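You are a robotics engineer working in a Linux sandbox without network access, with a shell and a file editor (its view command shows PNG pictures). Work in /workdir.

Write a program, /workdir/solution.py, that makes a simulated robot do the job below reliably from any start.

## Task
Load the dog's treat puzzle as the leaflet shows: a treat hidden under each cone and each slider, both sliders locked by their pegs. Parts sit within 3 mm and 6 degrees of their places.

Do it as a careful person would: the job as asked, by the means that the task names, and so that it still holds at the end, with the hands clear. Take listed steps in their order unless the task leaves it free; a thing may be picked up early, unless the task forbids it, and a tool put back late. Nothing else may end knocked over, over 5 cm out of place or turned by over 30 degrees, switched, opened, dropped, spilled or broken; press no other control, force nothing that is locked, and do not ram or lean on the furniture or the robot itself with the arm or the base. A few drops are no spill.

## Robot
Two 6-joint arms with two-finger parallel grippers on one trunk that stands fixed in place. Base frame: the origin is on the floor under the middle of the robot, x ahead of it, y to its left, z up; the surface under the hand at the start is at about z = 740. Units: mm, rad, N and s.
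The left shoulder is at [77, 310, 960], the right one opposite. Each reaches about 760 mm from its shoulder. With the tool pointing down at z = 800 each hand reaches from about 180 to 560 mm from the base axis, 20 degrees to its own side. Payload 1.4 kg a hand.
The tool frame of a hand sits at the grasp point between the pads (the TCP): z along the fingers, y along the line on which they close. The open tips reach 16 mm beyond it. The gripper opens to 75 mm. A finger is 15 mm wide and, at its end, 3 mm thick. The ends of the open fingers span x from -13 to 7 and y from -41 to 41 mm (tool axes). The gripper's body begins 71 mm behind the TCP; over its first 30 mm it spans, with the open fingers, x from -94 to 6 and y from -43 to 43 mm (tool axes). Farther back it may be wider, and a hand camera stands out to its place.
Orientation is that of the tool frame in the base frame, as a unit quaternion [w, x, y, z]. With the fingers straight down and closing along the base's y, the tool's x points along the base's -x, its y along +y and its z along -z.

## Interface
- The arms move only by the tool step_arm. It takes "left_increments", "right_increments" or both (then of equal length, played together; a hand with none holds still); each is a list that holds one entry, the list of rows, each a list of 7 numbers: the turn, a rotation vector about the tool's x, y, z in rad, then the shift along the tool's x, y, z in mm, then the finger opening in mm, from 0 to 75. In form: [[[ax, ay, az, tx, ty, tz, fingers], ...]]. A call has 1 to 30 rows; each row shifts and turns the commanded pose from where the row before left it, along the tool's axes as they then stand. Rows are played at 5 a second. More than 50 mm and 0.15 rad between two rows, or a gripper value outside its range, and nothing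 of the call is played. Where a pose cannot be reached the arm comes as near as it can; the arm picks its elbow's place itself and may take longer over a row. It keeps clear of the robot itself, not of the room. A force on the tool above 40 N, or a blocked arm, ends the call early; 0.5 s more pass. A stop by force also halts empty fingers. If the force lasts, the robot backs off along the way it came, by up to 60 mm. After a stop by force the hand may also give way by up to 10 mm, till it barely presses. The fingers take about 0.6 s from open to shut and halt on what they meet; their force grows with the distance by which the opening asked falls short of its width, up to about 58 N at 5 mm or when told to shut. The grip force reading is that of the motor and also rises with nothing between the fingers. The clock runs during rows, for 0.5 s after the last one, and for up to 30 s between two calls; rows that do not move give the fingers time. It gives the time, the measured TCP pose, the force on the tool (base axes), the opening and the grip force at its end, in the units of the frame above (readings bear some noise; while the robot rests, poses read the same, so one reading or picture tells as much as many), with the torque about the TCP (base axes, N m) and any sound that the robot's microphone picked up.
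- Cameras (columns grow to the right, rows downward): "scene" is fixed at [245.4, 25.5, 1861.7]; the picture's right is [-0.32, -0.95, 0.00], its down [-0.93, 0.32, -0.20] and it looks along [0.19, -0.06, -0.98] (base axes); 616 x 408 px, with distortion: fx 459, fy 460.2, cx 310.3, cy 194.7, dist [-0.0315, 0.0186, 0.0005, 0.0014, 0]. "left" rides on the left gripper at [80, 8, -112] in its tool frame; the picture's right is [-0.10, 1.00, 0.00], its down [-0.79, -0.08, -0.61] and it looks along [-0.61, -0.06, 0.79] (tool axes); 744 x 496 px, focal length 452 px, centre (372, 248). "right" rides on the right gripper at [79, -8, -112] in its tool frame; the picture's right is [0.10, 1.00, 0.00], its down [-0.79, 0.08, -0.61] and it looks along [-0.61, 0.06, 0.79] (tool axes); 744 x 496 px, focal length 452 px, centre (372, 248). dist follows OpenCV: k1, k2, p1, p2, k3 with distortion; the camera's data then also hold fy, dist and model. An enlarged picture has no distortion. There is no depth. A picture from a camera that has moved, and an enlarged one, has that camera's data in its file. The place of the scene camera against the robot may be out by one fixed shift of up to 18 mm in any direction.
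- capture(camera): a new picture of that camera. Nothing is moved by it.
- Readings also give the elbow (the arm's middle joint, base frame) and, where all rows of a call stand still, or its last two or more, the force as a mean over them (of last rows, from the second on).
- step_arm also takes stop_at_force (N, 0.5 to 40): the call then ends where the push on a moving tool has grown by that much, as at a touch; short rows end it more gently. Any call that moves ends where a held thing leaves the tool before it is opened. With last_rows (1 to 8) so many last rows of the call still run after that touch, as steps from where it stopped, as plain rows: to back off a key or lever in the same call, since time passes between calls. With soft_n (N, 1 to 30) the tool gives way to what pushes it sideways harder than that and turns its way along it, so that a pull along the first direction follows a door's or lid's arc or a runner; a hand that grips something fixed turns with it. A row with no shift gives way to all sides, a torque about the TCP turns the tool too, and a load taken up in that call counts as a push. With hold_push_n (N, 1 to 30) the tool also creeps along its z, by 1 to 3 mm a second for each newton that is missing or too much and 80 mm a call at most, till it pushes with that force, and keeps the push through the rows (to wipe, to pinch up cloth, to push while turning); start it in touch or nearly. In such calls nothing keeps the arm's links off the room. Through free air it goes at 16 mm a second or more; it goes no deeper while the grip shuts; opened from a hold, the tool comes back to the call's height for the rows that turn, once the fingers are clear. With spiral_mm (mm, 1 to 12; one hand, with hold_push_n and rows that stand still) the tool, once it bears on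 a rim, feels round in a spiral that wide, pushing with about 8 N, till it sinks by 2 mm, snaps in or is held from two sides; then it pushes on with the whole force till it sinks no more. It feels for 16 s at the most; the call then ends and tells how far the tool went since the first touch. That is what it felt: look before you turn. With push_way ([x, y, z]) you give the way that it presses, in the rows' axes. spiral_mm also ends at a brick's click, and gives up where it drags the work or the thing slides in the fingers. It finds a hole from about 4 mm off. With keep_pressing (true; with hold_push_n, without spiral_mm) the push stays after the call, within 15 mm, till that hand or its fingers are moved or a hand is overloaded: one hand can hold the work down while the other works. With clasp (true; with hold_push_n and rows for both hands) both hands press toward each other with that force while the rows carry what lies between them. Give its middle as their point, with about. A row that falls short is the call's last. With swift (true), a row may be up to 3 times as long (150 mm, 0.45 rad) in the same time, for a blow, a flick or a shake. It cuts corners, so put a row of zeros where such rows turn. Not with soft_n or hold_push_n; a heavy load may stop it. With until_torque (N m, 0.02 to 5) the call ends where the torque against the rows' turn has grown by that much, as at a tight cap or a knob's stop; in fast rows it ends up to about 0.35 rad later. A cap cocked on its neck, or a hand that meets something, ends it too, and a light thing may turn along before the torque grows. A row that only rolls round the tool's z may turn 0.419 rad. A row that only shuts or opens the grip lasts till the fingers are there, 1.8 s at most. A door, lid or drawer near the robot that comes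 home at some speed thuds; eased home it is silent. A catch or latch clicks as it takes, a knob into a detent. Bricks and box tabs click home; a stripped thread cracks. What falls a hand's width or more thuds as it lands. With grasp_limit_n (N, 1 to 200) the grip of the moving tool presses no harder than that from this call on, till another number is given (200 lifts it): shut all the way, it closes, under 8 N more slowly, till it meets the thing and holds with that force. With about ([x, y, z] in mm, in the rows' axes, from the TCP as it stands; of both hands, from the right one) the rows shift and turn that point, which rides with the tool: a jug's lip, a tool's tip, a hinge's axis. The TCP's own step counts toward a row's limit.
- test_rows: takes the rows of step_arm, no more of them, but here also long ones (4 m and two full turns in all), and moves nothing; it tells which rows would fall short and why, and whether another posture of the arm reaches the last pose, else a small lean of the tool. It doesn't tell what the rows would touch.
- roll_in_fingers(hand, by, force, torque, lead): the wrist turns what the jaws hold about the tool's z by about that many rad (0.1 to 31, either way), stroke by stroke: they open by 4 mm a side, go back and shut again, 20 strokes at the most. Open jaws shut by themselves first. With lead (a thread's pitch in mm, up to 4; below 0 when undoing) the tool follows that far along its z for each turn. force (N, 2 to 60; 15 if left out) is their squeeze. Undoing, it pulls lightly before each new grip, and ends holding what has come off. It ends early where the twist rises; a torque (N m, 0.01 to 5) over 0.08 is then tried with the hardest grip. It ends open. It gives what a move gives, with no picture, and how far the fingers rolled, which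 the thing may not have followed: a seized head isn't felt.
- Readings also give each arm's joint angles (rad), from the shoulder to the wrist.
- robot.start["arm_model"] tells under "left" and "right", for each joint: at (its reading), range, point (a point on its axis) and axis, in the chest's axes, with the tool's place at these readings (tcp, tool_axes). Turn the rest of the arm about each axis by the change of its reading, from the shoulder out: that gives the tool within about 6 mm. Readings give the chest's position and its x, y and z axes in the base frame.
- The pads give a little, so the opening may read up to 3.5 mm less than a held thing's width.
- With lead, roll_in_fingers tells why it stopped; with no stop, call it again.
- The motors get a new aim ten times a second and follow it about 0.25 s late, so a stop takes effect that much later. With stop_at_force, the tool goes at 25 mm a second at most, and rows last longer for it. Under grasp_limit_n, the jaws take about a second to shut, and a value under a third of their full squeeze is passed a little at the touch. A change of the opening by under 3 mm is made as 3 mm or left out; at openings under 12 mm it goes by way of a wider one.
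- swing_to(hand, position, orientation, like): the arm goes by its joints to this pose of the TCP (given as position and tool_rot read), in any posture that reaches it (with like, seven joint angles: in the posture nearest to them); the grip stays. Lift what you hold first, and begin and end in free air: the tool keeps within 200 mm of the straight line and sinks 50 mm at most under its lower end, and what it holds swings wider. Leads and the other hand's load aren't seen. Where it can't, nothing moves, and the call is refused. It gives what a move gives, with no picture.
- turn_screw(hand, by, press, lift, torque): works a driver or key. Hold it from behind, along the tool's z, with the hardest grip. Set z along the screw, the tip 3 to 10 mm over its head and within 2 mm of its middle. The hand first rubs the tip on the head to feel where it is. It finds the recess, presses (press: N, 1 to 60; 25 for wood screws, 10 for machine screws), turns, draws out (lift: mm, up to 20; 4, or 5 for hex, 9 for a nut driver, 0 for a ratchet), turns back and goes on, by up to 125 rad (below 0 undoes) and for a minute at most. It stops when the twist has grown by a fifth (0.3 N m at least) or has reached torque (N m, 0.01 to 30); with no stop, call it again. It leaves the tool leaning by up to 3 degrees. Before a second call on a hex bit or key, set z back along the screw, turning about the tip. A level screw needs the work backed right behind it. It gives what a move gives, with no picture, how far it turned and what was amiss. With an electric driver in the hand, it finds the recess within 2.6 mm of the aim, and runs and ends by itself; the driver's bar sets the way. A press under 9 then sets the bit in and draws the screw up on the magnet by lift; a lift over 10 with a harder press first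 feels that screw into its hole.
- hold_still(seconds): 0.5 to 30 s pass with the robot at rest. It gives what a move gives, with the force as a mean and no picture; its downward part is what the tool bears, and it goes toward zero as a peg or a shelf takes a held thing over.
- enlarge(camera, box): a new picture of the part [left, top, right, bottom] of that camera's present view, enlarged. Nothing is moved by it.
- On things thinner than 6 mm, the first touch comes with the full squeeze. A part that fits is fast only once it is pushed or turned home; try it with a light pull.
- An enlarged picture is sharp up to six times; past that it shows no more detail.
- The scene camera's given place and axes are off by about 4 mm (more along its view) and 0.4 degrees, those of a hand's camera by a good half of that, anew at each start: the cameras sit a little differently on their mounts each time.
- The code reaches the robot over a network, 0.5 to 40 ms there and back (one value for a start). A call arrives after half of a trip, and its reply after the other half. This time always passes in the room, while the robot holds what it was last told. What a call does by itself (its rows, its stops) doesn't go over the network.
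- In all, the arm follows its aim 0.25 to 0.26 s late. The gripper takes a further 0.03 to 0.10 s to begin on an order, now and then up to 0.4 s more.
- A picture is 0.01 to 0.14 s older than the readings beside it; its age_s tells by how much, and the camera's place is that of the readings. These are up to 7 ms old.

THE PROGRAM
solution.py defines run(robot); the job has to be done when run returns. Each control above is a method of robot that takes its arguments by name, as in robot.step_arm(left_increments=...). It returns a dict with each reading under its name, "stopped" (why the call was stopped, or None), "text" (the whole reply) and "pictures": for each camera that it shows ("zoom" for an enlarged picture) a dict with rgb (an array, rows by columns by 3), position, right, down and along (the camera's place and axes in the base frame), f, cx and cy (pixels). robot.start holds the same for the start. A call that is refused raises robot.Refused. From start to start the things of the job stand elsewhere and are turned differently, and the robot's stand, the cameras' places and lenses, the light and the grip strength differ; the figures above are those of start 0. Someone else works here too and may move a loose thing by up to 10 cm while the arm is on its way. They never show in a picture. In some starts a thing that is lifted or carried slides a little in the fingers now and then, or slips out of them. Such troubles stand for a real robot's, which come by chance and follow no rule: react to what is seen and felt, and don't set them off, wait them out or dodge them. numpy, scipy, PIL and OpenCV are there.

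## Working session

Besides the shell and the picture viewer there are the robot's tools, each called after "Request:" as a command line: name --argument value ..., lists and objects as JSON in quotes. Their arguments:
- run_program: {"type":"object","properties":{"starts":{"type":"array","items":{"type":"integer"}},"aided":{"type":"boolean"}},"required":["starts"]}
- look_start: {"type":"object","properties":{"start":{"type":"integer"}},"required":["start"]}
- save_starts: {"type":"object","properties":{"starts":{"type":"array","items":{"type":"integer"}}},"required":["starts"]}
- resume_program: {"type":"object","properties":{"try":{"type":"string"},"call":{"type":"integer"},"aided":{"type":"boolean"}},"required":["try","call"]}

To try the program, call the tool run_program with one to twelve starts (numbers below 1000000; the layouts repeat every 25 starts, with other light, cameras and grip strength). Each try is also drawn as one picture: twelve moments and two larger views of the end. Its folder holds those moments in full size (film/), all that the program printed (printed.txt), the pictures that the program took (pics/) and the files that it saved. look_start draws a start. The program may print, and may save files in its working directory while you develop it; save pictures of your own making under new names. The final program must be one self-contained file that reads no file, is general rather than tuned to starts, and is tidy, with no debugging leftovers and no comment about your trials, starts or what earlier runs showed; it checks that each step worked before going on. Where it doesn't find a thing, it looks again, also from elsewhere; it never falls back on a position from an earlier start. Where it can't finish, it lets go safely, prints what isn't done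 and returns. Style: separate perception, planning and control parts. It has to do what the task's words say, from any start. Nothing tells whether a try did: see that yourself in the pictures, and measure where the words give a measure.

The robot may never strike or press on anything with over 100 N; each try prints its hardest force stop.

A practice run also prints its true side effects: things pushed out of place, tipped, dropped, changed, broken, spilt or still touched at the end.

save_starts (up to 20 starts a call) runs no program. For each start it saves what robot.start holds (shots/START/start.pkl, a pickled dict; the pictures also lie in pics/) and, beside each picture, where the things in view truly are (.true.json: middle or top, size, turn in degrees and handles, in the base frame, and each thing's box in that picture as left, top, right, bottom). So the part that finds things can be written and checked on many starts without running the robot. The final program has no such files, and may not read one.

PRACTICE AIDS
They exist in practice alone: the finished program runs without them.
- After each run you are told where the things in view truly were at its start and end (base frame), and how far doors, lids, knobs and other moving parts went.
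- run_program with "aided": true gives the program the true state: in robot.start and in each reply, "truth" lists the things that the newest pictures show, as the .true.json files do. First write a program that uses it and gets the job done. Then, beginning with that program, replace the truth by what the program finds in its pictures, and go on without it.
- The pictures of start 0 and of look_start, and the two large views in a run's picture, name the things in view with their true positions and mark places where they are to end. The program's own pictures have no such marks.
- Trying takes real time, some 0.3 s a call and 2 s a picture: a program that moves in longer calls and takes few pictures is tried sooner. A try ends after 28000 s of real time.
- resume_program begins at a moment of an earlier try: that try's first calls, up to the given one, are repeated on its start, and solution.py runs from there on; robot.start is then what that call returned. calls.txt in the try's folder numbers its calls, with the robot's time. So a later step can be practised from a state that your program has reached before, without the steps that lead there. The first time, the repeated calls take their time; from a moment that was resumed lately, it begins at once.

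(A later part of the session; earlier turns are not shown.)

```bash
cd /workdir/dev; cat src/32_scene.py src/35_calibration.py src/40_planning.py
```

```text
# ---------------------------------------------------------------- perception: finding things

def in_work_area(points):
    return np.all((points[..., :2] > WORK_LOW) & (points[..., :2] < WORK_HIGH), -1)


def mosaic(tiles):
    """Joins enlarged pictures of one camera into a single picture."""
    focal = max(tile["f"] for tile in tiles)
    spans = np.array([(np.array([(0, 0), tile["rgb"].shape[1::-1]]) - (tile["cx"], tile["cy"])) * focal / tile["f"]
                      for tile in tiles])
    low, high = spans[:, 0].min(0), spans[:, 1].max(0)
    canvas = np.zeros((*np.ceil(high - low).astype(int)[::-1], 3), np.uint8)
    for tile, span in zip(tiles, spans):
        scale = focal / tile["f"]
        shift = span[0] - low + (scale - 1) / 2
        cv2.warpAffine(tile["rgb"], np.array([[scale, 0, shift[0]], [0, scale, shift[1]]]), canvas.shape[1::-1],
                       canvas, cv2.INTER_LINEAR, cv2.BORDER_TRANSPARENT)
    return dict(tiles[0], rgb=canvas, f=focal, cx=-low[0], cy=-low[1])


def find_leaflet(view):
    """Pose of the middle of the leaflet's front edge, from the coloured marks printed on it."""
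    x, y, yaw = grid(np.arange(540, 860, 5), np.arange(-400, 250, 5), np.radians(np.arange(-21, 22, 3))).T
    poses = on_table(x, y, yaw)
    hits = sum(view.lookup(view.colour[name], view.pixels(apply(
        poses @ turned(Y, LEAFLET_LEAN), [(0, *mark) for mark in marks])), False).sum(1)
        for name, marks in LEAFLET_MARKS.items())
    best = hits == hits.max()
    return on_table(*(np.median(values[best]) for values in (x, y, yaw))) if hits.max() >= 9 else None


def best_silhouette(view, pieces, blob, rests):
    """Of these resting poses, the one that covers a blob best when slid over it, and the share of it that is hit."""
    rows, columns = np.nonzero(blob)
    centre, middle = np.array([columns.mean(), rows.mean()]), np.vstack(pieces).mean(0, keepdims=True)
    window = copy.copy(view)
    corners = apply(rests[0], np.vstack(pieces))
    spot = view.at_height(centre, corners[:, 2].mean())
    half = int(1.3 * length(corners - corners.mean(0)).max() * view.focal / max(view.local(spot)[2], 80)) + 2
    window.centre, window.size = view.centre - centre + half, np.array([2 * half + 1] * 2)
    low, high = np.array([columns.min(), rows.min()]), np.array([columns.max(), rows.max()])
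    worth = np.pad(np.where(blob, 1, np.where(view.covered, 0, -1)).astype(np.float32), half)
    worth = worth[low[1]:high[1] + 2 * half + 1, low[0]:high[0] + 2 * half + 1]
    results = []
    for rest in rests:
        anchor = apply(rest, middle)[0]
        template = window.silhouette(pieces, moved(*view.at_height(centre, anchor[2]) - anchor) @ rest)
        _, score, _, place = cv2.minMaxLoc(cv2.matchTemplate(worth, template.astype(np.float32), cv2.TM_CCORR))
        score *= 1 if lean(rest) < 0.1 else 0.9
        results.append((score, moved(*view.at_height(low + place, anchor[2]) - anchor) @ rest))
    pose = max(results, key=lambda result: result[0])[1]
    outline = view.silhouette(pieces, pose)
    return pose, (outline & blob).sum() / max((outline & ~view.covered).sum(), 0.5 * outline.sum(), 1)


def find_board(view, doubt):
    """The board's fit anywhere in the work area, or None."""
    pixels = np.stack(np.meshgrid(*map(np.arange, view.size)), -1)
    wood = opened(view.colour["wood"] & ~view.covered & in_work_area(view.at_height(pixels, TABLE)), 2)
    fits = []
    for blob in sorted(blobs(wood, 3000), key=np.sum)[-2:]:
        pose, share = best_silhouette(view, BOARD.block.pieces, blob, on_table(0, 0, np.radians(np.arange(0, 180, 3))))
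        if share > 0.35:
            fits += [fit_board(view, pose @ turned(Z, flip), doubt) for flip in (0, np.pi)]
    best = max(fits, key=lambda fit: fit.matched, default=None)
    return best if best and best.matched > 200 and best.share > 0.45 else None


def resting_poses(shape, height):
    """The ways in which a part can rest on a level surface at this height."""
    upright = turned(Z, np.radians(np.arange(0, 180, 6)) if shape is SLIDER else [0.0])
    return list(raised(upright, height))


def locate(view, shape, blob):
    """The pose of the part that shows as this blob, on the table or else on the board, and how well it covers it."""
    lenient = copy.copy(view)
    others = np.any([view.colour[other.name] for other in SHAPES if other is not shape], 0)
    lenient.covered = view.covered | (view.silhouette(BOARD.block.pieces, view.board) | opened(others, 2)) & ~blob
    pose, share = best_silhouette(lenient, shape.pieces, blob, resting_poses(shape, TABLE))
    if coverage(view, shape, pose, shown=False) < 0.6:
        return pose, share
    for level in (BOARD.TOP, BOARD.SEAT):
        pose, share = best_silhouette(view, shape.pieces, blob, resting_poses(shape, TABLE + level))
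        if BOARD.surface(apply(inverse(view.board) @ pose, circle(shape.width / 2 - 3, 0, 8))).max() >= level:
            break
    return pose, share


def find_things(view, shape):
    """All parts of a shape that show in the work area."""
    things = []
    bare = (view.saturation < 0.2) & (view.light > np.percentile(view.light, 90) - 0.9)
    queue = blobs(part_mask(view, shape), 40)
    while queue:
        blob = queue.pop()
        spot = view.at_height(np.argwhere(blob).mean(0)[::-1], TABLE + shape.height / 2)
        size = 2 * shape.radius * shape.height * (view.focal / view.local(spot)[2]) ** 2
        if not in_work_area(spot) or not 0.3 * size < blob.sum() < 8 * size:
            continue
        pose, share = locate(view, shape, blob)
        outline = grown(view.silhouette(shape.pieces, pose), 2)
        ring = grown(outline, 4) & ~outline & ~view.covered
        if share > 0.62 and ring.any() and (bare | view.colour["wood"])[ring].mean() > 0.4:
            things.append(Thing(shape, pose))
            queue += blobs(blob & ~outline, 40)
    return things


def find_in_slot(view, slot):
    """The pose on the board of the part that sits in a slot, or None if there is none."""
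    places = straight(slot.home, slot.entry, 19 if slot.shape is SLIDER else 1)
    shares = [coverage(view, slot.shape, view.board @ place) for place in places]
    if max(shares) < 0.4:
        return None
    fit = fit_seated(view, slot, places[np.argmax(shares)])
    return inverse(view.board) @ fit.pose if fit.share > 0.5 and coverage(view, slot.shape, fit.pose) > 0.6 else None


class SceneCamera:
    """The fixed camera, whose frame (set to the table's height) serves as the world frame."""

    def __init__(self, robot):
        self.robot, self.picture = robot, robot.start["pictures"]["scene"]
        self.pose = camera_pose(self.picture)
        white = table_white(self.picture, self.pose)
        self.white = np.ones(3) if white is None else white

    def look(self, points):
        """A view that holds these points, put together from four enlarged pictures."""
        lens = Lens(self.picture, self.pose)
        corners = np.clip(lens.pixels(points), 0, lens.size)
        middle, span = (corners.min(0) + corners.max(0)) / 2, np.ptp(corners, axis=0)
        size = lens.size * max(np.max(span / lens.size) * 0.55, 1 / 6)
        origins = np.clip(middle - size / 2 + grid((-1, 1), (-1, 1)) * np.maximum(span - size, 0) / 2, 0, lens.size - size)
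        tiles = [self.robot.enlarge(camera="scene", box=[int(value) for value in (*origin, *(origin + size))])
                 for origin in np.unique(origins, axis=0)]
        return View(mosaic([tile["pictures"]["zoom"] for tile in tiles]), self.pose, self.white)


# ---------------------------------------------------------------- perception: where the hands truly are

class Calibration:
    """Maps joint readings to true tool poses in the scene camera's frame, learnt from what the hand cameras see."""
    ARM_DOUBT = np.concatenate([np.radians([1.2, 2, 2, 3, 1.5, 3]), np.radians([0.7] * 6), [2.0] * 3])
    DOUBT = np.concatenate([ARM_DOUBT, ARM_DOUBT, [9.0, 9.0, 2.0]])

    def __init__(self):
        self.errors = np.zeros(len(self.DOUBT))
        self.sightings = {hand: [] for hand in SIDE}

    def _errors_of(self, hand, errors):
        own = errors[:15] if hand == "left" else errors[15:30]
        return own[:6], own[6:12], own[12:], errors[30:]

    def true_pose(self, hand, q, errors=None):
        offsets, sag, reach, frame = self._errors_of(hand, self.errors if errors is None else errors)
        pose = tool_pose(hand, q + offsets)
        pose[..., :3, 3] = (tool_pose(hand, q + offsets + sag) @ moved(*reach))[..., :3, 3] + frame
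        return pose

    def true_joints(self, hand, pose):
        return joint_angles(hand, moved(*-self.errors[30:]) @ pose)

    def read_joints(self, hand, pose):
        """The joint readings at which the tool truly has this pose."""
        offsets = self._errors_of(hand, self.errors)[0]
        aim = pose.copy()
        for _ in range(3):
            q = self.true_joints(hand, aim) - offsets
            aim[..., :3, 3] += pose[..., :3, 3] - self.true_pose(hand, q)[..., :3, 3]
        return q

    def forget(self, hand):
        self.sightings[hand] = []

    def learn(self, hand, q, seen, known, doubt):
        """Takes in points, as the hand saw them under the present mapping and as the scene camera knows them."""
        in_tool = apply(inverse(self.true_pose(hand, q)), seen)
        self.sightings[hand] += [np.concatenate([q, a, b, doubt]) for a, b in zip(in_tool, known)]
        tables = {name: np.array(rows) for name, rows in self.sightings.items() if rows}

        def misfit(scaled):
            gaps = [(apply(self.true_pose(name, rows[:, :6], scaled * self.DOUBT), rows[:, None, 6:9])[:, 0]
                     - rows[:, 9:12]) / rows[:, 12:] for name, rows in tables.items()]
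            gaps = np.vstack(gaps).ravel()
            return np.concatenate([gaps / (1 + (gaps / 3) ** 2) ** 0.25, scaled])

        self.errors = least_squares(misfit, self.errors / self.DOUBT, max_nfev=15).x * self.DOUBT


# ---------------------------------------------------------------- planning

TILTS, AZIMUTHS = np.radians(np.arange(-35, 61, 5)), np.radians(np.arange(0, 360, 10))
GRIP_POINT = np.array([-1.5, 0.0, 7.0])
EASY_ROOM = np.array([0.5, 0.5, 0.85, 0.6, 0.7, 0.6])
LEAST_ROOM = np.array([0.1, 0.1, 0.24, 0.14, 0.12, 0.06])
PICK_SLACK, RELEASE_SLACK = 20.0, 5.0
LOOK_BACK = 40.0
DETOUR_COST = 1.2
AIMED_FIT = 2.2
TABLE_SPOTS = grid(range(180, 800, 30), range(-660, 420, 30), [TABLE + 8])


class World:
    """What stands where: the loose things, and for each filled slot its part's pose on the board.

    `hidden` tells which of the table's spots the scene camera cannot see.
    """

    def __init__(self):
        self.board = self.leaflet = None
        self.loose, self.placed = [], {}
        self.hidden = np.zeros(len(TABLE_SPOTS), bool)

    def vacant(self, shape):
        return [slot for slot in SLOTS if slot.shape is shape and slot not in self.placed]

    def missing(self, shape):
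        return len(self.vacant(shape)) > sum(thing.shape is shape for thing in self.loose)

    def add(self, things):
        """Takes in those of these things that are not known yet."""
        self.loose += [thing for thing in things if all(length((thing.pose - other.pose)[:2, 3]) > 22
                                                        for other in self.parts() if other.shape is thing.shape)]

    def offset(self, slot):
        return (self.placed[slot] - slot.home)[:2, 3]

    def askew(self, shape):
        return [slot for slot in self.placed if slot.shape is shape and length(self.offset(slot)) > AIMED_FIT]

    def parts(self, without=None):
        """All parts but one loose thing or the part in one slot."""
        return [thing for thing in self.loose if thing is not without] + [
            Thing(slot.shape, self.board @ place) for slot, place in self.placed.items() if slot is not without]

    def mask(self, view, margin):
        """Marks in a view what is no loose part: the platform, the leaflet, and the parts in their slots."""
        solids = [(slot.shape, self.board @ place) for slot, place in self.placed.items()]
        for solid, pose in solids + [(PLATFORM, np.eye(4)), (LEAFLET, self.leaflet)]:
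            if pose is not None:
                view.covered |= grown(view.silhouette(solid.pieces, pose), margin)
        view.board = self.board
        return view

    def clearance(self, points, without=None, board=True):
        """For each set of points, the least distance from the things on the table and from the robot's platform."""
        solids = [(PLATFORM, np.eye(4))] + [(thing.shape, thing.pose) for thing in self.parts(without)]
        solids += [(solid, pose) for solid, pose in ((BOARD.block, self.board if board else None), (LEAFLET, self.leaflet))
                   if pose is not None]
        distance = np.full(points.shape[:-1], 60.0)
        for solid, pose in solids:
            corners = apply(pose, np.vstack(solid.pieces))
            near = np.all((points > corners.min(0) - 60) & (points < corners.max(0) + 60), -1)
            distance[near] = np.minimum(distance[near], solid.distance(apply(inverse(pose), points[near])))
        return distance.min(-1)


@dataclass
class Transfer:
    """One pick and place; the part goes into the slot, or with no slot onto the table at the spot."""
    cost: float
    hand: str
    thing: Thing
    grip: np.ndarray
    slot: Slot = None
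    spot: np.ndarray = None


def look_pose(tools):
    """From where the hand looks at a part before it moves in to grip it."""
    return raised(tools @ moved(0, 0, -LOOK_BACK), 12)


def upright_grips(shape):
    """Tool poses in the part's frame, by tilt and azimuth."""
    tilt = TILTS[:, None]
    height = shape.tip_height + 9 * np.cos(tilt) + np.where(tilt > 0, 7, -5) * np.sin(tilt)
    return moved(0, 0, height) @ pointing(AZIMUTHS, tilt) @ moved(*-GRIP_POINT)


def spins(shape):
    """The turns about its own axis that leave a part looking the same."""
    return np.array([0, np.pi]) if shape is SLIDER else AZIMUTHS


def over_spins(shape, costs):
    """For each grip, the least cost over the turns that leave the part looking the same."""
    steps = np.rint(spins(shape) / AZIMUTHS[1]).astype(int)
    return np.min([np.roll(costs, step, -1) for step in steps], 0)


def finger_lift(tools, opening=TREAT.width + RELEASE_SLACK):
    """How far above these poses, given in the board's frame, the fingers have to stay at this opening."""
    points = apply(tools, finger_points(opening, (0, 2, 4, 6, 8, 10, 12, 15, 19, 25, 35)))
    return np.maximum((BOARD.surface(points, 1.2) + 1.2 - points[..., 2]).max(-1), 0)


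def varied(tools, merit, count):
    """Poses of high merit that differ from each other, the best first."""
    chosen = []
    for _ in range(count):
        chosen.append(tools[merit.argmax()])
        apart = length(tools[:, :3, 3] - chosen[-1][:3, 3]) / 90, length(tools[:, :3, 1] - chosen[-1][:3, 1]) / 0.6
        merit = merit * (1 - 0.7 * np.exp(-np.hypot(*apart) ** 2))
    return chosen


class Planner:
    """Chooses parts, hands, grips and paths, and shuns the hands and tool poses listed in `mishaps`."""

    def __init__(self, world, calibration):
        self.world, self.calibration = world, calibration
        self.mishaps = []

    def strain(self, hand, tools):
        """Grows as the joints near their limits or the elbow straightens; infinite beyond reach."""
        rooms = [np.minimum(q - JOINT_LOW, JOINT_HIGH - q)
                 for q in (self.calibration.read_joints(hand, tools), self.calibration.true_joints(hand, tools))]
        room = np.minimum(*rooms)
        return np.where(np.all(room > LEAST_ROOM, -1), 4 * np.sum(np.maximum(1 - room / EASY_ROOM, 0) ** 2, -1), np.inf)

    def effort(self, hand, tools, opening, without=None, at_board=False):
        """The cost of working at these tool poses: joint strain, tilt, and nearness to other things."""
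        cost = self.strain(hand, tools) + 0.3 * self.strain(hand, raised(tools, 35))
        usable = np.isfinite(cost)
        tools = tools[usable]
        body, tips = apply(tools, body_points(hand, opening)), apply(tools, tip_points(opening))
        room = np.min([self.world.clearance(body, without), body[..., 2].min(-1) - TABLE,
                       self.world.clearance(tips, without, board=not at_board)], 0)
        tilt = np.arctan2(-tools[:, 2, 0], -tools[:, 2, 2])
        cost[usable] += np.where(room > 3, 2 * np.maximum(1 - room / 20, 0) ** 2, np.inf) + 0.6 * (tilt - 0.25) ** 2
        for other, pose in self.mishaps:
            alike = (other == hand) * np.exp((np.sum(tools[:, :3, :3] * pose[:3, :3], (1, 2)) - 3) / 0.3)
            cost[usable] += (0.1 + 0.6 * alike) * np.exp(-(length(tools[:, :2, 3] - pose[:2, 3]) / 70) ** 2)
        return cost

    def pick_costs(self, hand, thing, grips):
        tools, foot = thing.pose @ grips, thing.pose[:3, 3] + 8 * UP
        eyes = (look_pose(tools) @ CAMERA)[..., None, :3, 3]
        sight = self.world.clearance(foot + (eyes - foot) * np.linspace(0.25, 1, 9)[:, None], thing)
        efforts = [self.effort(hand, poses, thing.shape.width + PICK_SLACK, thing) for poses in (tools, look_pose(tools))]
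        return np.maximum(efforts[0], efforts[1] - 1) + 3 * np.maximum(1 - sight / 20, 0) ** 2

    def slot_costs(self, hand, slot, grips):
        opening = slot.shape.width + 2 * RELEASE_SLACK
        if slot.shape is TREAT:
            lift = finger_lift(slot.home @ grips)
            return 0.06 * lift + self.effort(hand, self.world.board @ raised(slot.home @ grips, lift), opening, None, True)
        places = (slot.entry, slot.home) if slot.shape is SLIDER else (slot.home,)
        return np.max([self.effort(hand, self.world.board @ place @ grips, opening, None, True) for place in places], 0)

    def free_spots(self, count, without=None):
        """Places on the table with room around them, the best first."""
        spots = grid(np.arange(270, 520, 30), np.arange(-330, 200, 30), [TABLE + 5])
        room = np.minimum(self.world.clearance(spots[:, None] + circle(45, 0, 8), without), 45)
        reach = np.max([length(spots[:, :2] - shoulder(hand)[:2]) for hand in SIDE], 0)
        merit, chosen = np.where(room > 8, room - np.maximum(reach - 420, 0) / 4, -np.inf), []
        while len(chosen) < count and np.isfinite(merit.max()):
            chosen.append(spots[merit.argmax()])
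            merit[length(spots - chosen[-1]) < 80] = -np.inf
        return [on_table(x, y, 0) for x, y, _ in chosen]

    def next_transfer(self, shape):
        """The first move of the cheapest way to bring loose parts of this shape into their slots."""
        things = [thing for thing in self.world.loose if thing.shape is shape]
        slots = self.world.vacant(shape)
        grips, spots = upright_grips(shape), self.free_spots(3)
        picks = {(hand, thing): self.pick_costs(hand, thing, grips) for hand in SIDE for thing in things}
        ends = {(hand, slot): over_spins(shape, self.slot_costs(hand, slot, grips)) for hand in SIDE for slot in slots}
        stops = [{hand: self.pick_costs(hand, Thing(shape, spot), grips) for hand in SIDE} for spot in spots]
        options = {}
        for thing, slot in itertools.product(things, slots):
            ways = [self._cheapest(picks[hand, thing] + ends[hand, slot], hand, thing, grips, slot=slot) for hand in SIDE]
            for (spot, stop), step in itertools.product(zip(spots, stops), range(18 if shape is SLIDER else 1)):
                stop = {hand: np.roll(costs, -step, -1) for hand, costs in stop.items()}
                onward = DETOUR_COST + min((stop[hand] + ends[hand, slot]).min() for hand in SIDE)
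                ways += [self._cheapest(picks[hand, thing] + over_spins(shape, stop[hand]) + onward, hand, thing, grips,
                                        spot=spot @ turned(Z, AZIMUTHS[step])) for hand in SIDE]
            options[thing, slot] = min(ways, key=lambda way: way.cost)
        if not options:
            raise Setback(f"no loose {shape.name} is to be seen")
        costs = np.array([[min(options[thing, slot].cost, 100) for slot in slots] for thing in things])
        best = min((options[things[i], slots[j]] for i, j in zip(*linear_sum_assignment(costs))), key=lambda way: way.cost)
        if not np.isfinite(best.cost):
            raise Setback(f"no {shape.name} is within reach")
        return best

    @staticmethod
    def _cheapest(costs, hand, thing, grips, **target):
        index = np.unravel_index(costs.argmin(), costs.shape)
        return Transfer(costs[index], hand, thing, grips[index], **target)

    def stroking(self, slot):
        """A hand, and its pose about the point of touch, for stroking a treat across its well."""
        touches = pointing(AZIMUTHS, np.radians([[17], [24], [31], [38], [45]])) @ moved(-5.5, 0, -TIP)
        start = moved(*slot.home[:3, 3] + TREAT.height * UP)
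        ends = [moved(*unit(self.world.offset(slot)) * mm, 0) @ start @ touches for mm in (9, -6)]
        lift = np.maximum(*(finger_lift(end, 0) for end in ends))
        costs = np.array([0.4 * lift + self.effort(hand, self.world.board @ start @ touches, 0, slot, True) for hand in SIDE])
        return self._best_hand(costs, touches, slot)

    def sliding(self, slot):
        """A hand and a grip for sliding home a slider that is already in its channel."""
        grips, places = upright_grips(SLIDER), (self.world.placed[slot], slot.home)
        tools = [self.world.board @ moved(*place[:3, 3]) @ grips for place in places]
        costs = np.max([[self.effort(hand, tool, SLIDER.width + 14, slot, True) for hand in SIDE] for tool in tools], 0)
        return self._best_hand(costs, grips, slot)

    @staticmethod
    def _best_hand(costs, tools, slot):
        hand, *index = np.unravel_index(costs.argmin(), costs.shape)
        if not np.isfinite(costs.min()):
            raise Setback(f"the {slot.name} is out of reach")
        return list(SIDE)[hand], tools[tuple(index)]

    def best_spin(self, costs, shape):
        if not np.isfinite(costs.min()):
            raise Setback(f"the {shape.name} cannot be put there as it is held")
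        return turned(Z, spins(shape)[costs.argmin()])

    def route(self, hand, start, goal, points):
        """Joint readings from one tool pose up, across and down to another, clear of everything."""
        to_joints = partial(self.calibration.read_joints, hand)
        ends = to_joints(np.array([start, goal]))
        ends, best = np.minimum(np.minimum(ends - JOINT_LOW, JOINT_HIGH - ends).min(0), EASY_ROOM), (-np.inf, None)
        for lift, swing in itertools.product((0, 20, 40, 65, 95, 130), (False, True)):
            height = min(start[2, 3], goal[2, 3]) + lift
            tops = [raised(pose, max(height - pose[2, 3], 0)) for pose in (start, goal)]
            across = np.linspace(*to_joints(np.array(tops)), 30) if swing else to_joints(straight(*tops, 30))
            room = np.minimum(across - JOINT_LOW, JOINT_HIGH - across)
            poses = self.calibration.true_pose(hand, across)
            reach = length(poses[:, :2, 3] - shoulder(hand)[:2])
            if (np.all(room > np.minimum(EASY_ROOM / 2, ends) - 0.1 * np.maximum(ends, 0.1))
                    and reach.min() > min(reach[0], reach[-1], 260) - 15):
                gap = self.world.clearance(apply(poses, points)).min()
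                if gap > best[0] + 2:
                    best = gap, np.vstack([to_joints(straight(start, tops[0])), across, to_joints(straight(tops[1], goal))])
                if gap > 18:
                    break
        if best[0] < 4:
            raise Setback("no clear way for the hand")
        return best[1]

    def onward(self, hand, held):
        """The best slot or, failing that, spot on the table for a part that is already in the fingers."""
        grips = turned(Z, spins(held.shape)) @ inverse(held.pose)
        ways = [Transfer(self.slot_costs(hand, slot, grips).min(), hand, held, None, slot=slot)
                for slot in self.world.vacant(held.shape)]
        ways += [Transfer(DETOUR_COST + 1 + self.pick_costs(hand, Thing(held.shape, spot), grips).min(), hand, held, None,
                          spot=spot) for spot in self.free_spots(8)]
        return min(ways, key=lambda way: way.cost)

    def parking_poses(self, hand, eye):
        """Poses at the robot's side, those first in which the arm hides least of the work area from the eye."""
        def hiding(swing):
            pose = moved(*shoulder(hand)[:2], 1000) @ turned(Z, swing) @ moved(250, 0, 0) @ pointing(0, 0)
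            *_, elbow, wrist, tool = link_poses(hand, joint_angles(hand, pose))
            points = np.vstack([along(elbow[:3, 3], wrist[:3, 3], 30), apply(tool, body_points(hand, WIDE_OPEN))])
            shadow = eye + (points - eye) * ((TABLE - eye[2]) / (points[:, 2:] - eye[2]))
            return in_work_area(shadow - (30, 0, 0)).mean() + 0.02 * abs(swing), pose

        return [pose for _, pose in sorted(map(hiding, SIDE[hand] * np.radians([30, 60, 90])), key=lambda pair: pair[0])]

    @staticmethod
    def waiting_pose(hand):
        """A pose low over the table and out of the way, for a hand that holds a part."""
        return moved(390, 300 * SIDE[hand], TABLE + 110) @ pointing(0, 0.3)

    def lookouts(self, hand):
        """Tool poses well above the table that the hand reaches easily, and where its camera then is."""
        swing, reach, height, yaw, tilt = grid(np.arange(-1.2, 1.3, 0.24), range(260, 560, 58), (125, 160),
                                               (-0.5, 0, 0.5), np.arange(0, 1.1, 0.25)).T
        tools = moved(*shoulder(hand)[:2], TABLE) @ turned(Z, swing) @ moved(reach, 0, height) @ pointing(yaw, tilt)
        tools = tools[(tools[:, 0, 3] > 280) & (np.abs(tools[:, 1, 3] + 90) < 430)]
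        tools = tools[self.effort(hand, tools, WIDE_OPEN) < 1.0]
        return tools, (tools @ CAMERA)[:, :3, 3]

    def plain_views(self, hand):
        """Tool poses in which the hand's camera sees the open fingertips against the bare table."""
        tools, eyes = self.lookouts(hand)
        rays = apply(tools, grid((-2, 13), (-46, -30, 30, 46), [TIP])) - eyes[:, None]
        behind = np.concatenate([eyes[:, None] + rays * (TABLE + z - eyes[:, None, 2:]) / rays[..., 2:] for z in (5, 30)], 1)
        merit = np.minimum(self.world.clearance(behind), 40) * np.all(np.abs(behind[..., :2] - (480, -110)) < (250, 440), (1, 2))
        return varied(tools, merit * (1 - self.effort(hand, tools, WIDE_OPEN) / 4), 4)

    def board_views(self, hand):
        """Tool poses from which the hand's camera sees much of the board."""
        tools, eyes = self.lookouts(hand)
        share = in_sight(apply(inverse(tools), apply(self.world.board, BOARD.points[::8]))).mean(1)
        rays = eyes - apply(self.world.board, [BOARD.TOP * UP])
        return varied(tools, share * unit(rays)[:, 2] / np.maximum(length(rays), 300), 6)

    def search_views(self, count):
        """Hands and tool poses that look over the table between them, first where the scene camera cannot."""
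        options, seen = [], []
        for hand in SIDE:
            tools, eyes = self.lookouts(hand)
            options += [(hand, tool) for tool in tools]
            seen.append(in_sight(apply(inverse(tools), TABLE_SPOTS)) & (unit(eyes[:, None] - TABLE_SPOTS)[..., 2] > 0.6))
        seen = np.vstack(seen)
        worth = np.where(self.world.hidden, 5.0, 1.0) * (self.world.clearance(TABLE_SPOTS[:, None]) > 5)
        for _ in range(count):
            best = np.argmax(seen @ worth)
            worth[seen[best]] /= 8
            yield options[best]
```

```bash
cd /workdir/dev; sed -n 195,272p src/20_models.py; sed -n 1,85p src/30_perception.py
```

```text
                 ((self.CHANNEL_END, middle - lip + 1, top), (self.CHANNEL_END, middle + lip - 1, top), (1, 0), False)]
        for s in (1, -1):
            lines += [((0, s * self.HALF_WIDTH, top), (end - 1, s * self.HALF_WIDTH, top), (0, s), True),
                      ((self.LIP_END + 1, middle + s * entry, top), (end - 1, middle + s * entry, top), (0, -s), False),
                      ((self.CHANNEL_END + 1, middle + s * lip, top), (self.LIP_END - 1, middle + s * lip, top),
                       (0, -s), False),
                      ((self.LIP_END, middle + s * (lip + 1), top), (self.LIP_END, middle + s * (entry - 1), top),
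                       (1, 0), False)]
        for (start, stop, outward, outer), mirror in itertools.product(lines, ([1, 1, 1], [-1, 1, 1])):
            points = along(start, stop, 5 if outer else 3.5)
            yield points * mirror, np.tile((*outward, 0.0), (len(points), 1)) * mirror, outer

    def _rims(self):
        rims = [(s * self.POCKET_X, self.POCKET_Y, z, r) for s in (-1, 0, 1)
                for z, r in ((self.TOP, self.POCKET_RADIUS), (self.SEAT, self.WELL_RADIUS))]
        rims += [(s * x, self.CHANNEL_Y, self.SEAT, r) for s in (-1, 1)
                 for x, r in ((self.WELL_X, self.WELL_RADIUS), (self.PEG_X, self.PEG_RADIUS))]
        for x, y, z, radius in rims:
            rim = circle(radius, 0, round(1.8 * radius))
            yield rim + (x, y, z), -unit(rim), False

    def surface(self, points, margin=0.0):
        """Height of the board under these points, with its walls moved out by the margin."""
        x, y = np.abs(points[..., 0]), points[..., 1]
        across = np.abs(y - self.CHANNEL_Y)
        pocket = np.hypot(np.minimum(x, np.abs(x - self.POCKET_X)), y - self.POCKET_Y) + margin
        channel = (x > self.CHANNEL_END + margin) & (
            across + margin < np.where(x > self.LIP_END + margin, self.ENTRY_HALF, self.LIP_HALF))
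        hole = ((pocket < self.WELL_RADIUS) | (np.hypot(x - self.WELL_X, across) + margin < self.WELL_RADIUS)
                | (np.hypot(x - self.PEG_X, across) + margin < self.PEG_RADIUS))
        beside = (x > self.HALF_LENGTH + margin) | (np.abs(y) > self.HALF_WIDTH + margin)
        return np.select([beside, hole, channel | (pocket < self.POCKET_RADIUS)], [0, self.FLOOR, self.SEAT], self.TOP)

    def shown(self, points, eye):
        """Which of these points the board itself does not hide from the eye."""
        points = points + 0.6 * UP
        reach = np.clip((self.TOP - points[:, 2]) / np.maximum(eye[2] - points[:, 2], 1e-3), 0, 1)
        rays = points[:, None] + (eye - points)[:, None] * np.outer(reach, np.linspace(0, 1, 12))[..., None]
        return np.all(self.surface(rays) < rays[..., 2], 1)


BOARD = Board()
PLATFORM = Block(grid([-150, 168], [-435, 435], [800, 858]))
LEAFLET = Block([(x, y, z) for x, z in ((-2, 0), (136, 272), (195, 0)) for y in (-212, 212)])
LEAFLET_MARKS = {"cone": [(-87, 42), (-127, 42), (-167, 42), (63, 74), (30, 65), (-3, 57), (112, 124)],
                 "slider": [(-107, 85), (-148, 85)], "wood": [(-107, 60), (-147, 60), (-70, 30), (-185, 30)]}
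LEAFLET_LEAN = np.radians(26.8)


@dataclass(eq=False)
class Slot:
    """A part's place on the board: where it is lowered past the rim, and where it ends."""
    name: str
    shape: Shape
    entry: np.ndarray
    home: np.ndarray
    rim: float
    cover: "Slot" = None


def puzzle_slots():
    def drop_in(name, shape, x, y, floor, rim, cover=None):
        return Slot(name, shape, moved(x, y, floor), moved(x, y, floor), rim, cover)

    b, slots = BOARD, []
    for number, s in enumerate((-1, 1), 1):
        slider = Slot(f"slider {number}", SLIDER, *(moved(s * x, b.CHANNEL_Y, b.SEAT) for x in (134, b.WELL_X)), b.TOP)
        slots += [drop_in(f"treat under {slider.name}", TREAT, s * b.WELL_X, b.CHANNEL_Y, b.FLOOR, b.TOP, slider),
                  slider, drop_in(f"peg behind {slider.name}", PEG, s * b.PEG_X, b.CHANNEL_Y, b.FLOOR, b.SEAT)]
    for number, s in enumerate((-1, 0, 1), 1):
        cone = drop_in(f"cone {number}", CONE, s * b.POCKET_X, b.POCKET_Y, b.SEAT, b.TOP)
        slots += [drop_in(f"treat under {cone.name}", TREAT, s * b.POCKET_X, b.POCKET_Y, b.FLOOR, b.TOP, cone), cone]
    return slots


SLOTS = puzzle_slots()


# ---------------------------------------------------------------- perception: pictures

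COLOURS = {"cone": (-20, 20, 0.3), "treat": (20, 48, 0.25), "wood": (46, 70, 0.17),
           "peg": (68, 95, 0.4), "slider": (-150, -100, 0.25)}


def camera_pose(picture):
    left, _, right = np.linalg.svd(np.stack([picture["right"], picture["down"], picture["along"]], 1))
    pose = moved(*picture["position"])
    pose[:3, :3] = left @ right
    return pose


def grown(mask, pixels):
    return cv2.dilate(mask.astype(np.uint8), cv2.getStructuringElement(cv2.MORPH_ELLIPSE, (2 * pixels + 1,) * 2)) > 0


def opened(mask, pixels):
    return grown(~grown(~mask, pixels), pixels)


def blobs(mask, least):
    count, labels, stats, _ = cv2.connectedComponentsWithStats(mask.astype(np.uint8))
    return [labels == index for index in range(1, count) if stats[index, cv2.CC_STAT_AREA] >= least]


class Lens:
    """A pinhole camera at a pose in the world."""

    def __init__(self, picture, pose):
        self.pose, self.focal = pose, float(picture["f"])
        self.centre = np.array([picture["cx"], picture["cy"]]) - 0.5
        self.size = np.array(picture["rgb"].shape[1::-1])

    @property
    def eye(self):
        return self.pose[:3, 3]

    def local(self, points):
        return (points - self.eye) @ self.pose[:3, :3]

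    def pixels(self, points):
        local = self.local(points)
        return local[..., :2] / np.maximum(local[..., 2:], 5) * self.focal + self.centre

    def rays(self, pixels):
        flat = (np.asarray(pixels, float) - self.centre) / self.focal
        return np.concatenate([flat, np.ones_like(flat[..., :1])], -1) @ self.pose[:3, :3].T

    def at_height(self, pixels, height):
        rays = self.rays(pixels)
        return self.eye + rays * ((height - self.eye[2]) / np.minimum(rays[..., 2:], -1e-3))

    def lookup(self, image, pixels, outside):
        column, row = np.moveaxis(np.rint(np.clip(pixels, -9, 9999)).astype(int), -1, 0)
        inside = (column >= 2) & (column < self.size[0] - 2) & (row >= 2) & (row < self.size[1] - 2)
        return np.where(inside, image[row * inside, column * inside], outside)

    def silhouette(self, pieces, pose):
        """Mask of the convex pieces when they stand at this pose."""
        mask = np.zeros(self.size[::-1], np.uint8)
        for piece in pieces:
            corners = np.clip(self.pixels(apply(pose, piece)), -4000, 4000)
            cv2.fillConvexPoly(mask, cv2.convexHull(np.rint(corners * 8).astype(np.int32)), 1, shift=3)
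        return mask > 0


class View(Lens):
    """A white-balanced picture with its colour classes and a mask of what is covered."""

    def __init__(self, picture, pose, white):
        super().__init__(picture, pose)
        balanced = (picture["rgb"].astype(np.float32) + 3) * np.float32(white.mean() / white)
        self.image = cv2.GaussianBlur(balanced, (0, 0), 0.9)
        red, green, blue = np.moveaxis(np.log(cv2.GaussianBlur(balanced, (0, 0), 1.2)), -1, 0)
        self.light = (red + green + blue) / 3
        self.warmth = red - blue
        self.saturation = np.hypot(red - green, green - blue)
        hue = np.degrees(np.arctan2(green - blue, red - green))
        self.colour = {name: (hue > low) & (hue < high) & (self.saturation > least)
                       for name, (low, high, least) in COLOURS.items()}
        glare = (picture["rgb"][..., 0] > 242) & (hue > 46) & (hue < 105) & (np.abs(self.saturation - 0.32) < 0.22)
        self.colour["wood"] |= glare
        self.colour["peg"] &= ~glare
        self.covered = np.zeros(hue.shape, bool)
```

```bash
cd /workdir/dev; cat src/50_arm.py src/60_skills.py
```

```text
# ---------------------------------------------------------------- control: one arm

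class Arm:
    """Moves one arm to true poses and looks through its camera."""

    def __init__(self, robot, hand, calibration):
        self.robot, self.hand, self.calibration = robot, hand, calibration
        self.reply = robot.start
        self.command = self.reading
        self.opening = WIDE_OPEN
        self.picture = robot.start["pictures"][hand]
        self.mount = inverse(self.reading) @ camera_pose(self.picture)
        self.whites = []

    def read(self, name):
        return self.reply[f"{self.hand}_{name}"]

    @property
    def reading(self):
        pose = moved(*self.read("position"))
        pose[:3, :3] = Rotation.from_quat(np.roll(self.read("tool_rot"), -1)).as_matrix()
        return pose

    @property
    def joints(self):
        return joint_angles(self.hand, self.reading)

    @property
    def pose(self):
        return self.calibration.true_pose(self.hand, self.joints)

    def play(self, commands, **options):
        """Plays one row for each commanded pose."""
        for first in range(0, len(commands), 30):
            rows = []
            for command in commands[first:first + 30]:
                step = inverse(self.command) @ command
                row = [*Rotation.from_matrix(step[:3, :3]).as_rotvec(), *step[:3, 3], self.opening]
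                rows.append([float(value) for value in row])
                self.command = command
            try:
                self.reply = self.robot.step_arm(**{f"{self.hand}_increments": [rows]}, **options)
                trouble = self.reply["stopped"] or next((name for name in self.reply if "out of reach" in name), None)
            except self.robot.Refused as refusal:
                trouble = str(refusal)
            if trouble:
                self.command = self.reading
                raise Setback(f"the {self.hand} arm's move ended early ({trouble})")

    def resync(self):
        """In free air: takes up half of the drift between the supposed command and the reading."""
        self.command = nudged(self.command, change_between(self.command, self.reading) / 2)

    def relax(self):
        """Takes the command back to where the tool has come to rest."""
        self.play(list(straight(self.command, self.reading, 4)[1:]))

    def sweep(self, shift):
        """Shifts the command slowly from where it is, so that a push against something is kept."""
        self.play(list(straight(self.command, moved(*shift) @ self.command, int(length(shift)) + 2)[1:]))

    def wait(self, rows=2, **options):
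        self.play([self.command] * rows, **options)

    def set_opening(self, opening, **options):
        self.opening = float(opening)
        self.wait(3, **options)

    def follow(self, path, stride=25.0, rest=0, **options):
        """Goes along a path of joint readings, more slowly where the elbow is nearly straight."""
        poses = tool_pose(self.hand, path)
        stretch = 1 / np.sin(np.maximum(path[:, 2] - ELBOW_KINK, 0.1) / 2)
        turns = Rotation.from_matrix(np.swapaxes(poses[1:, :3, :3], 1, 2) @ poses[:-1, :3, :3]).magnitude()
        effort = np.max([length(np.diff(poses[:, :3, 3], axis=0)) / stride, turns / 0.09,
                         np.abs(np.diff(path, axis=0)).max(1) / 0.11, np.abs(np.diff(stretch)) / 0.15], 0)
        effort = np.concatenate([[0], np.cumsum(effort + 1e-9)])
        count = int(effort[-1]) + 1
        marks = np.append(np.arange(0.5, count), [count] * (1 + rest)) * effort[-1] / count
        rows = np.stack([np.interp(marks, effort, column) for column in path.T], 1)
        self.play(list(tool_pose(self.hand, rows)), **options)

    def move(self, goal, stride=10.0, rest=1, **options):
        """Goes straight to a true pose."""
        self.follow(self.calibration.read_joints(self.hand, straight(self.pose, goal)), stride, rest, **options)

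    def view(self, picture):
        pose = self.pose @ self.mount
        view = View(picture, pose, np.median(self.whites, 0) if self.whites else np.ones(3))
        fingers = [np.vstack([finger_corners(self.read("width"), side, depth) for depth in (0, 70)]) for side in (1, -1)]
        body = grid([-94, 8], [-70, 70], [-52, -70])
        view.covered = grown(view.silhouette(fingers + [body], self.pose), int(view.focal / 110))
        return view

    def look(self):
        picture = self.robot.capture(camera=self.hand)["pictures"][self.hand]
        white = table_white(picture, self.pose @ self.mount)
        if white is not None:
            self.whites.append(white)
        return self.view(picture)

    def look_closely(self, points):
        """An enlarged view that holds these points."""
        lens = Lens(self.picture, self.pose @ self.mount)
        return self.view(enlarged(self.robot, self.hand, lens, points))


# ---------------------------------------------------------------- control: picking and placing

GENTLE, FIRM = 3, 20
SEARCH = [(0, 0), (0, 0), (0, 1), (0, -1), (1, 0), (-1, 0), (0, 2), (0, -2)]


class Handler:
    """Picks parts up and puts them down with one arm.

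    `held` is the part in the fingers, in the tool frame, and `board` the board's pose as this hand last saw it.
    """

    def __init__(self, arm, world, planner):
        self.arm, self.hand, self.world, self.planner = arm, arm.hand, world, planner
        self.held = self.board = None

    def travel(self, goal, rest=4):
        arm = self.arm
        points = [body_points(self.hand, arm.read("width")), tip_points(arm.read("width"))]
        if self.held:
            points.append(apply(self.held.pose, self.held.shape.corners[::3]))
        arm.follow(self.planner.route(self.hand, arm.pose, goal, np.vstack(points)), rest=rest)
        arm.resync()

    def retreat(self):
        if self.arm.pose[2, 3] < TABLE + 100:
            self.arm.move(raised(self.arm.pose, 35), stride=6)

    def fix_mount(self):
        """Finds where the camera sits on the hand, from how it sees the fingertips."""
        arm = self.arm
        for pose in self.planner.plain_views(self.hand):
            self.travel(pose)
            arm.look()
            view = arm.look_closely(apply(arm.pose, tip_points(WIDE_OPEN + 10)))
            shift = fingertip_shift(view, arm.pose, arm.read("width"))
            if shift is not None:
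                arm.mount = moved(*shift) @ arm.mount
                return

    def calibrate(self):
        """Learns the arm's errors from three views of the board."""
        self.fix_mount()
        arm, wanted = self.arm, 3
        for pose in self.planner.board_views(self.hand):
            self.travel(pose, rest=6)
            with suppress(Setback):
                self.find_board()
                arm.calibration.learn(self.hand, arm.joints, apply(self.board, BOARD.outline),
                                      apply(self.world.board, BOARD.outline), [2, 2, 0.7])
                wanted -= 1
            if not wanted:
                return
        raise Setback(f"the {self.hand} hand does not see the board")

    def look_around(self, pose):
        """Looks for the missing parts from this tool pose."""
        self.arm.opening = WIDE_OPEN
        self.travel(pose)
        view = self.world.mask(self.arm.look(), 8)
        for shape in filter(self.world.missing, SHAPES):
            self.world.add(find_things(view, shape))

    def close_view(self, shape, pose):
        view = self.arm.look_closely(apply(pose, shape.corners * 1.2 - (0, 0, 0.1 * shape.height)))
        view.board = self.board
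        return view

    @staticmethod
    def trusted(fit, shape):
        if fit.matched < 12 or fit.share < 0.4:
            raise Setback(f"the {shape.name} is not where it should be")
        return fit.pose

    def measure(self, shape, guess, doubt, loyalty=1.0):
        """A part's pose from an enlarged picture; the doubts are along the hand's forward, sideways and upward axes."""
        stiffness = stiffness_of(doubt, bearing(self.arm.pose))
        return self.trusted(fit_part(self.close_view(shape, guess), shape, guess, stiffness, loyalty), shape)

    def measure_seated(self, slot):
        """Measures where the part in a slot sits."""
        self.track_board()
        near = self.world.placed[slot]
        fit = fit_seated(self.close_view(slot.shape, self.board @ near), slot, near)
        self.world.placed[slot] = inverse(self.board) @ self.trusted(fit, slot.shape)

    def find_board(self):
        view = self.arm.look()
        self.accept_board(fit_board(view, search_board(view, self.world.board), [0.04] * 3 + [15] * 3))

    def track_board(self):
        view = self.arm.look()
        fit = fit_board(view, self.board, [0.006] * 3 + [1.5] * 3, (8, 6, 4, 3, 2, 2))
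        if fit.share < 0.8:
            fit = best_of([fit, fit_board(view, self.board, [0.015] * 3 + [4] * 3, (24, 18, 12, 8, 6, 4, 3, 2, 2))])
        self.accept_board(fit)

    def accept_board(self, fit):
        if fit.matched < 40 or fit.share < 0.5:
            raise Setback("the board is not where it should be")
        self.board = fit.pose

    def pick(self, thing, grip):
        arm, shape = self.arm, thing.shape
        self.board = None
        arm.opening = shape.width + PICK_SLACK
        self.travel(look_pose(thing.pose @ grip), rest=8)
        pose, share = slide_onto(arm.look(), shape, thing.pose, 22)
        if share < 0.5:
            raise Setback(f"the {shape.name} is not where it should be")
        pose = self.measure(shape, pose, [0.015, 0.015, 0.1, 6, 6, 4])
        arm.move(pose @ grip @ moved(0, 0, -LOOK_BACK / 2), rest=4)
        arm.resync()
        pose = self.measure(shape, pose, [0.01, 0.01, 0.05, 3, 3, 3])
        for _ in range(3):
            arm.move(pose @ grip, stride=5, rest=2)
            pose = self.measure(shape, pose, [0.01, 0.01, 0.05, 2, 2, 2])
            if length((pose @ grip - arm.pose)[:3, 3]) < 1.6:
                break
        self.close_on(shape, pose, GENTLE if shape is TREAT else FIRM)
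        self.world.loose.remove(thing)
        arm.move(raised(arm.pose, 25), stride=6, rest=1)
        self.check_held(sideways=1.5)

    def close_on(self, shape, pose, force):
        self.arm.set_opening(0, grasp_limit_n=force)
        self.held = Thing(shape, inverse(self.arm.pose) @ pose)
        self.held.pose[1, 3] = 0
        self.check_width()

    def check_width(self):
        shape = self.held.shape
        if not -4.5 < self.arm.read("width") - shape.width < 2.5:
            self.held = None
            raise Setback(f"the {shape.name} is not in the fingers")

    def check_held(self, sideways=0.3):
        self.check_width()
        tool = self.arm.pose
        self.held.pose = inverse(tool) @ self.measure(self.held.shape, tool @ self.held.pose,
                                                      [0.015, 0.03, 0.05, 2, sideways, 2], loyalty=1.05)

    def tool_for(self, place, height=0.0):
        """The tool pose that brings the held part this high over a place on the board."""
        return self.board @ raised(place, height) @ inverse(self.held.pose)

    def on_board(self):
        return inverse(self.board) @ self.arm.pose @ self.held.pose

    def miss(self, place):
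        """How far the held part is from a place, along the board's axes."""
        return (self.on_board() - place)[:3, 3]

    def align(self, place, tolerance):
        """Servos the held part to a place above the board."""
        for _ in range(6):
            self.arm.move(self.tool_for(place), stride=5, rest=2)
            self.arm.resync()
            self.track_board()
            self.check_held()
            if np.all(np.abs(self.miss(place)) < tolerance):
                break

    def place(self, slot):
        shape = slot.shape
        grips = turned(Z, spins(shape)) @ inverse(self.held.pose)
        spin = self.planner.best_spin(self.planner.slot_costs(self.hand, slot, grips), shape)
        entry = slot.entry @ spin
        self.board = self.world.board
        self.travel(self.tool_for(entry, 85 - entry[2, 3]), rest=6)
        self.find_board()
        self.check_held()
        self.align(raised(entry, BOARD.TOP + 7 - entry[2, 3]), (2, 2, 3))
        if shape is TREAT:
            self.align(raised(entry, finger_lift(entry @ inverse(self.held.pose))), (0.9, 0.9, 1.5))
        else:
            self.insert(entry, slot.rim - entry[2, 3])
        self.world.placed[slot] = entry
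        if shape is SLIDER:
            self.arm.set_opening(SLIDER.width + 6)
            self.held = None
            self.slide(slot)
        else:
            self.release(shape)

    def insert(self, place, depth):
        """Lowers the held part past the rim, which is this far above its place; where it catches, it tries again."""
        tolerance = (1.5, 0.6, 2) if self.held.shape is SLIDER else (0.8, 0.8, 2)
        for offset in SEARCH:
            aim = moved(*offset, 0) @ place
            self.align(raised(aim, depth + 3), tolerance)
            for height in (depth - 4.5, -1.0):
                self.arm.move(self.tool_for(aim, height), stride=1.5, rest=1)
                if self.miss(place)[2] > height + 2.7:
                    break
            else:
                self.track_board()
                self.check_held()
                if self.miss(place)[2] < 2.0:
                    return
        raise Setback(f"the {self.held.shape.name} does not go in")

    def slide(self, slot):
        """Takes the slider between the fingers lightly and slides it under the lips, up to the channel's end."""
        arm, placed = self.arm, self.world.placed
        self.measure_seated(slot)
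        outward, home = np.sign(slot.home[0, 3]), slot.home @ turned(Z, np.pi * (placed[slot][0, 0] < 0))
        try:
            self.close_on(SLIDER, self.board @ placed[slot], GENTLE)
            for _ in range(6):
                left = self.world.offset(slot)[0] * outward
                goal = left - 24 if left > 22 else -7
                arm.move(self.tool_for(moved(outward * goal, 0, 0) @ home, -1.5), stride=3, rest=2)
                self.track_board()
                placed[slot] = moved(outward * max(self.miss(home)[0] * outward, 0), 0, 0) @ home
                if goal < 0:
                    break
            arm.relax()
        finally:
            self.release(SLIDER)

    def reach_slider(self, slot, grip):
        """Brings the open fingers round the knob of a slider that sits in its channel."""
        arm, placed = self.arm, self.world.placed
        arm.opening = SLIDER.width + 14
        self.travel(self.world.board @ moved(*placed[slot][:3, 3] + 50 * UP) @ grip, rest=6)
        self.find_board()
        for height in (22, 0):
            self.measure_seated(slot)
            arm.move(self.board @ moved(*placed[slot][:3, 3] + height * UP) @ grip, stride=5, rest=2)

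    def centre_treat(self, slot, touch):
        """Strokes a treat towards the middle of its well with the shut fingertips, which carry it a little each time."""
        arm, world = self.arm, self.world
        top = slot.home[:3, 3] + TREAT.height * UP
        arm.opening = 0.0
        self.travel(world.board @ moved(*top + 60 * UP) @ touch, rest=6)
        self.find_board()
        stroke, press, look_height = 10.0, 1.0, 8 + 70 * max(np.pi - lean(touch) - 0.3, 0)
        for _ in range(8):
            offset = np.append(world.offset(slot), 0)
            start = top + offset + unit(offset) * stroke / 2.6
            arm.move(self.board @ moved(*start + 5 * UP) @ touch, stride=6, rest=2)
            arm.resync()
            self.track_board()
            arm.move(self.board @ moved(*start - press * UP) @ touch, stride=1.5, rest=1)
            arm.sweep(self.board[:3, :3] @ unit(offset) * -stroke)
            arm.move(raised(arm.pose, look_height), stride=4, rest=2)
            self.measure_seated(slot)
            if length(world.offset(slot)) < AIMED_FIT - 0.8:
                break
            carried = (offset[:2] - world.offset(slot)) @ unit(offset[:2])
            if carried < 0.25:
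                press = min(press + 0.8, 5)
            stroke = np.clip(stroke * np.clip(length(world.offset(slot)) / max(carried, 0.1), 0.6, 1.4), 4, 16)
        arm.move(raised(arm.pose, 25))

    def release(self, shape):
        self.arm.set_opening(shape.width + (1 if shape is TREAT else 2) * RELEASE_SLACK)
        self.held = None
        self.arm.move(raised(self.arm.pose, 28), stride=5, rest=1)

    def set_down(self, spot):
        arm, shape = self.arm, self.held.shape
        grips = turned(Z, spins(shape)) @ inverse(self.held.pose)
        spot = spot @ self.planner.best_spin(self.planner.pick_costs(self.hand, Thing(shape, spot), grips), shape)
        self.board = None
        self.travel(raised(spot, 25) @ inverse(self.held.pose))
        self.check_held()
        arm.move(raised(spot, -1) @ inverse(self.held.pose), stride=3, rest=2)
        self.release(shape)
        self.world.loose.append(Thing(shape, spot))

    def let_go(self):
        """Lowers the held part onto a free spot of the table, as it is held, and opens the fingers."""
        arm, shape = self.arm, self.held.shape
        self.retreat()
        spot = min(self.planner.free_spots(8), key=lambda spot: length(spot[:2, 3] - shoulder(self.hand)[:2]))
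        self.travel(moved(*spot[:2, 3], TABLE + 80) @ pointing(0, 0.2))
        arm.move(raised(arm.pose, TABLE + 2 - apply(arm.pose @ self.held.pose, shape.corners)[:, 2].min()), stride=4, rest=2)
        self.release(shape)
```

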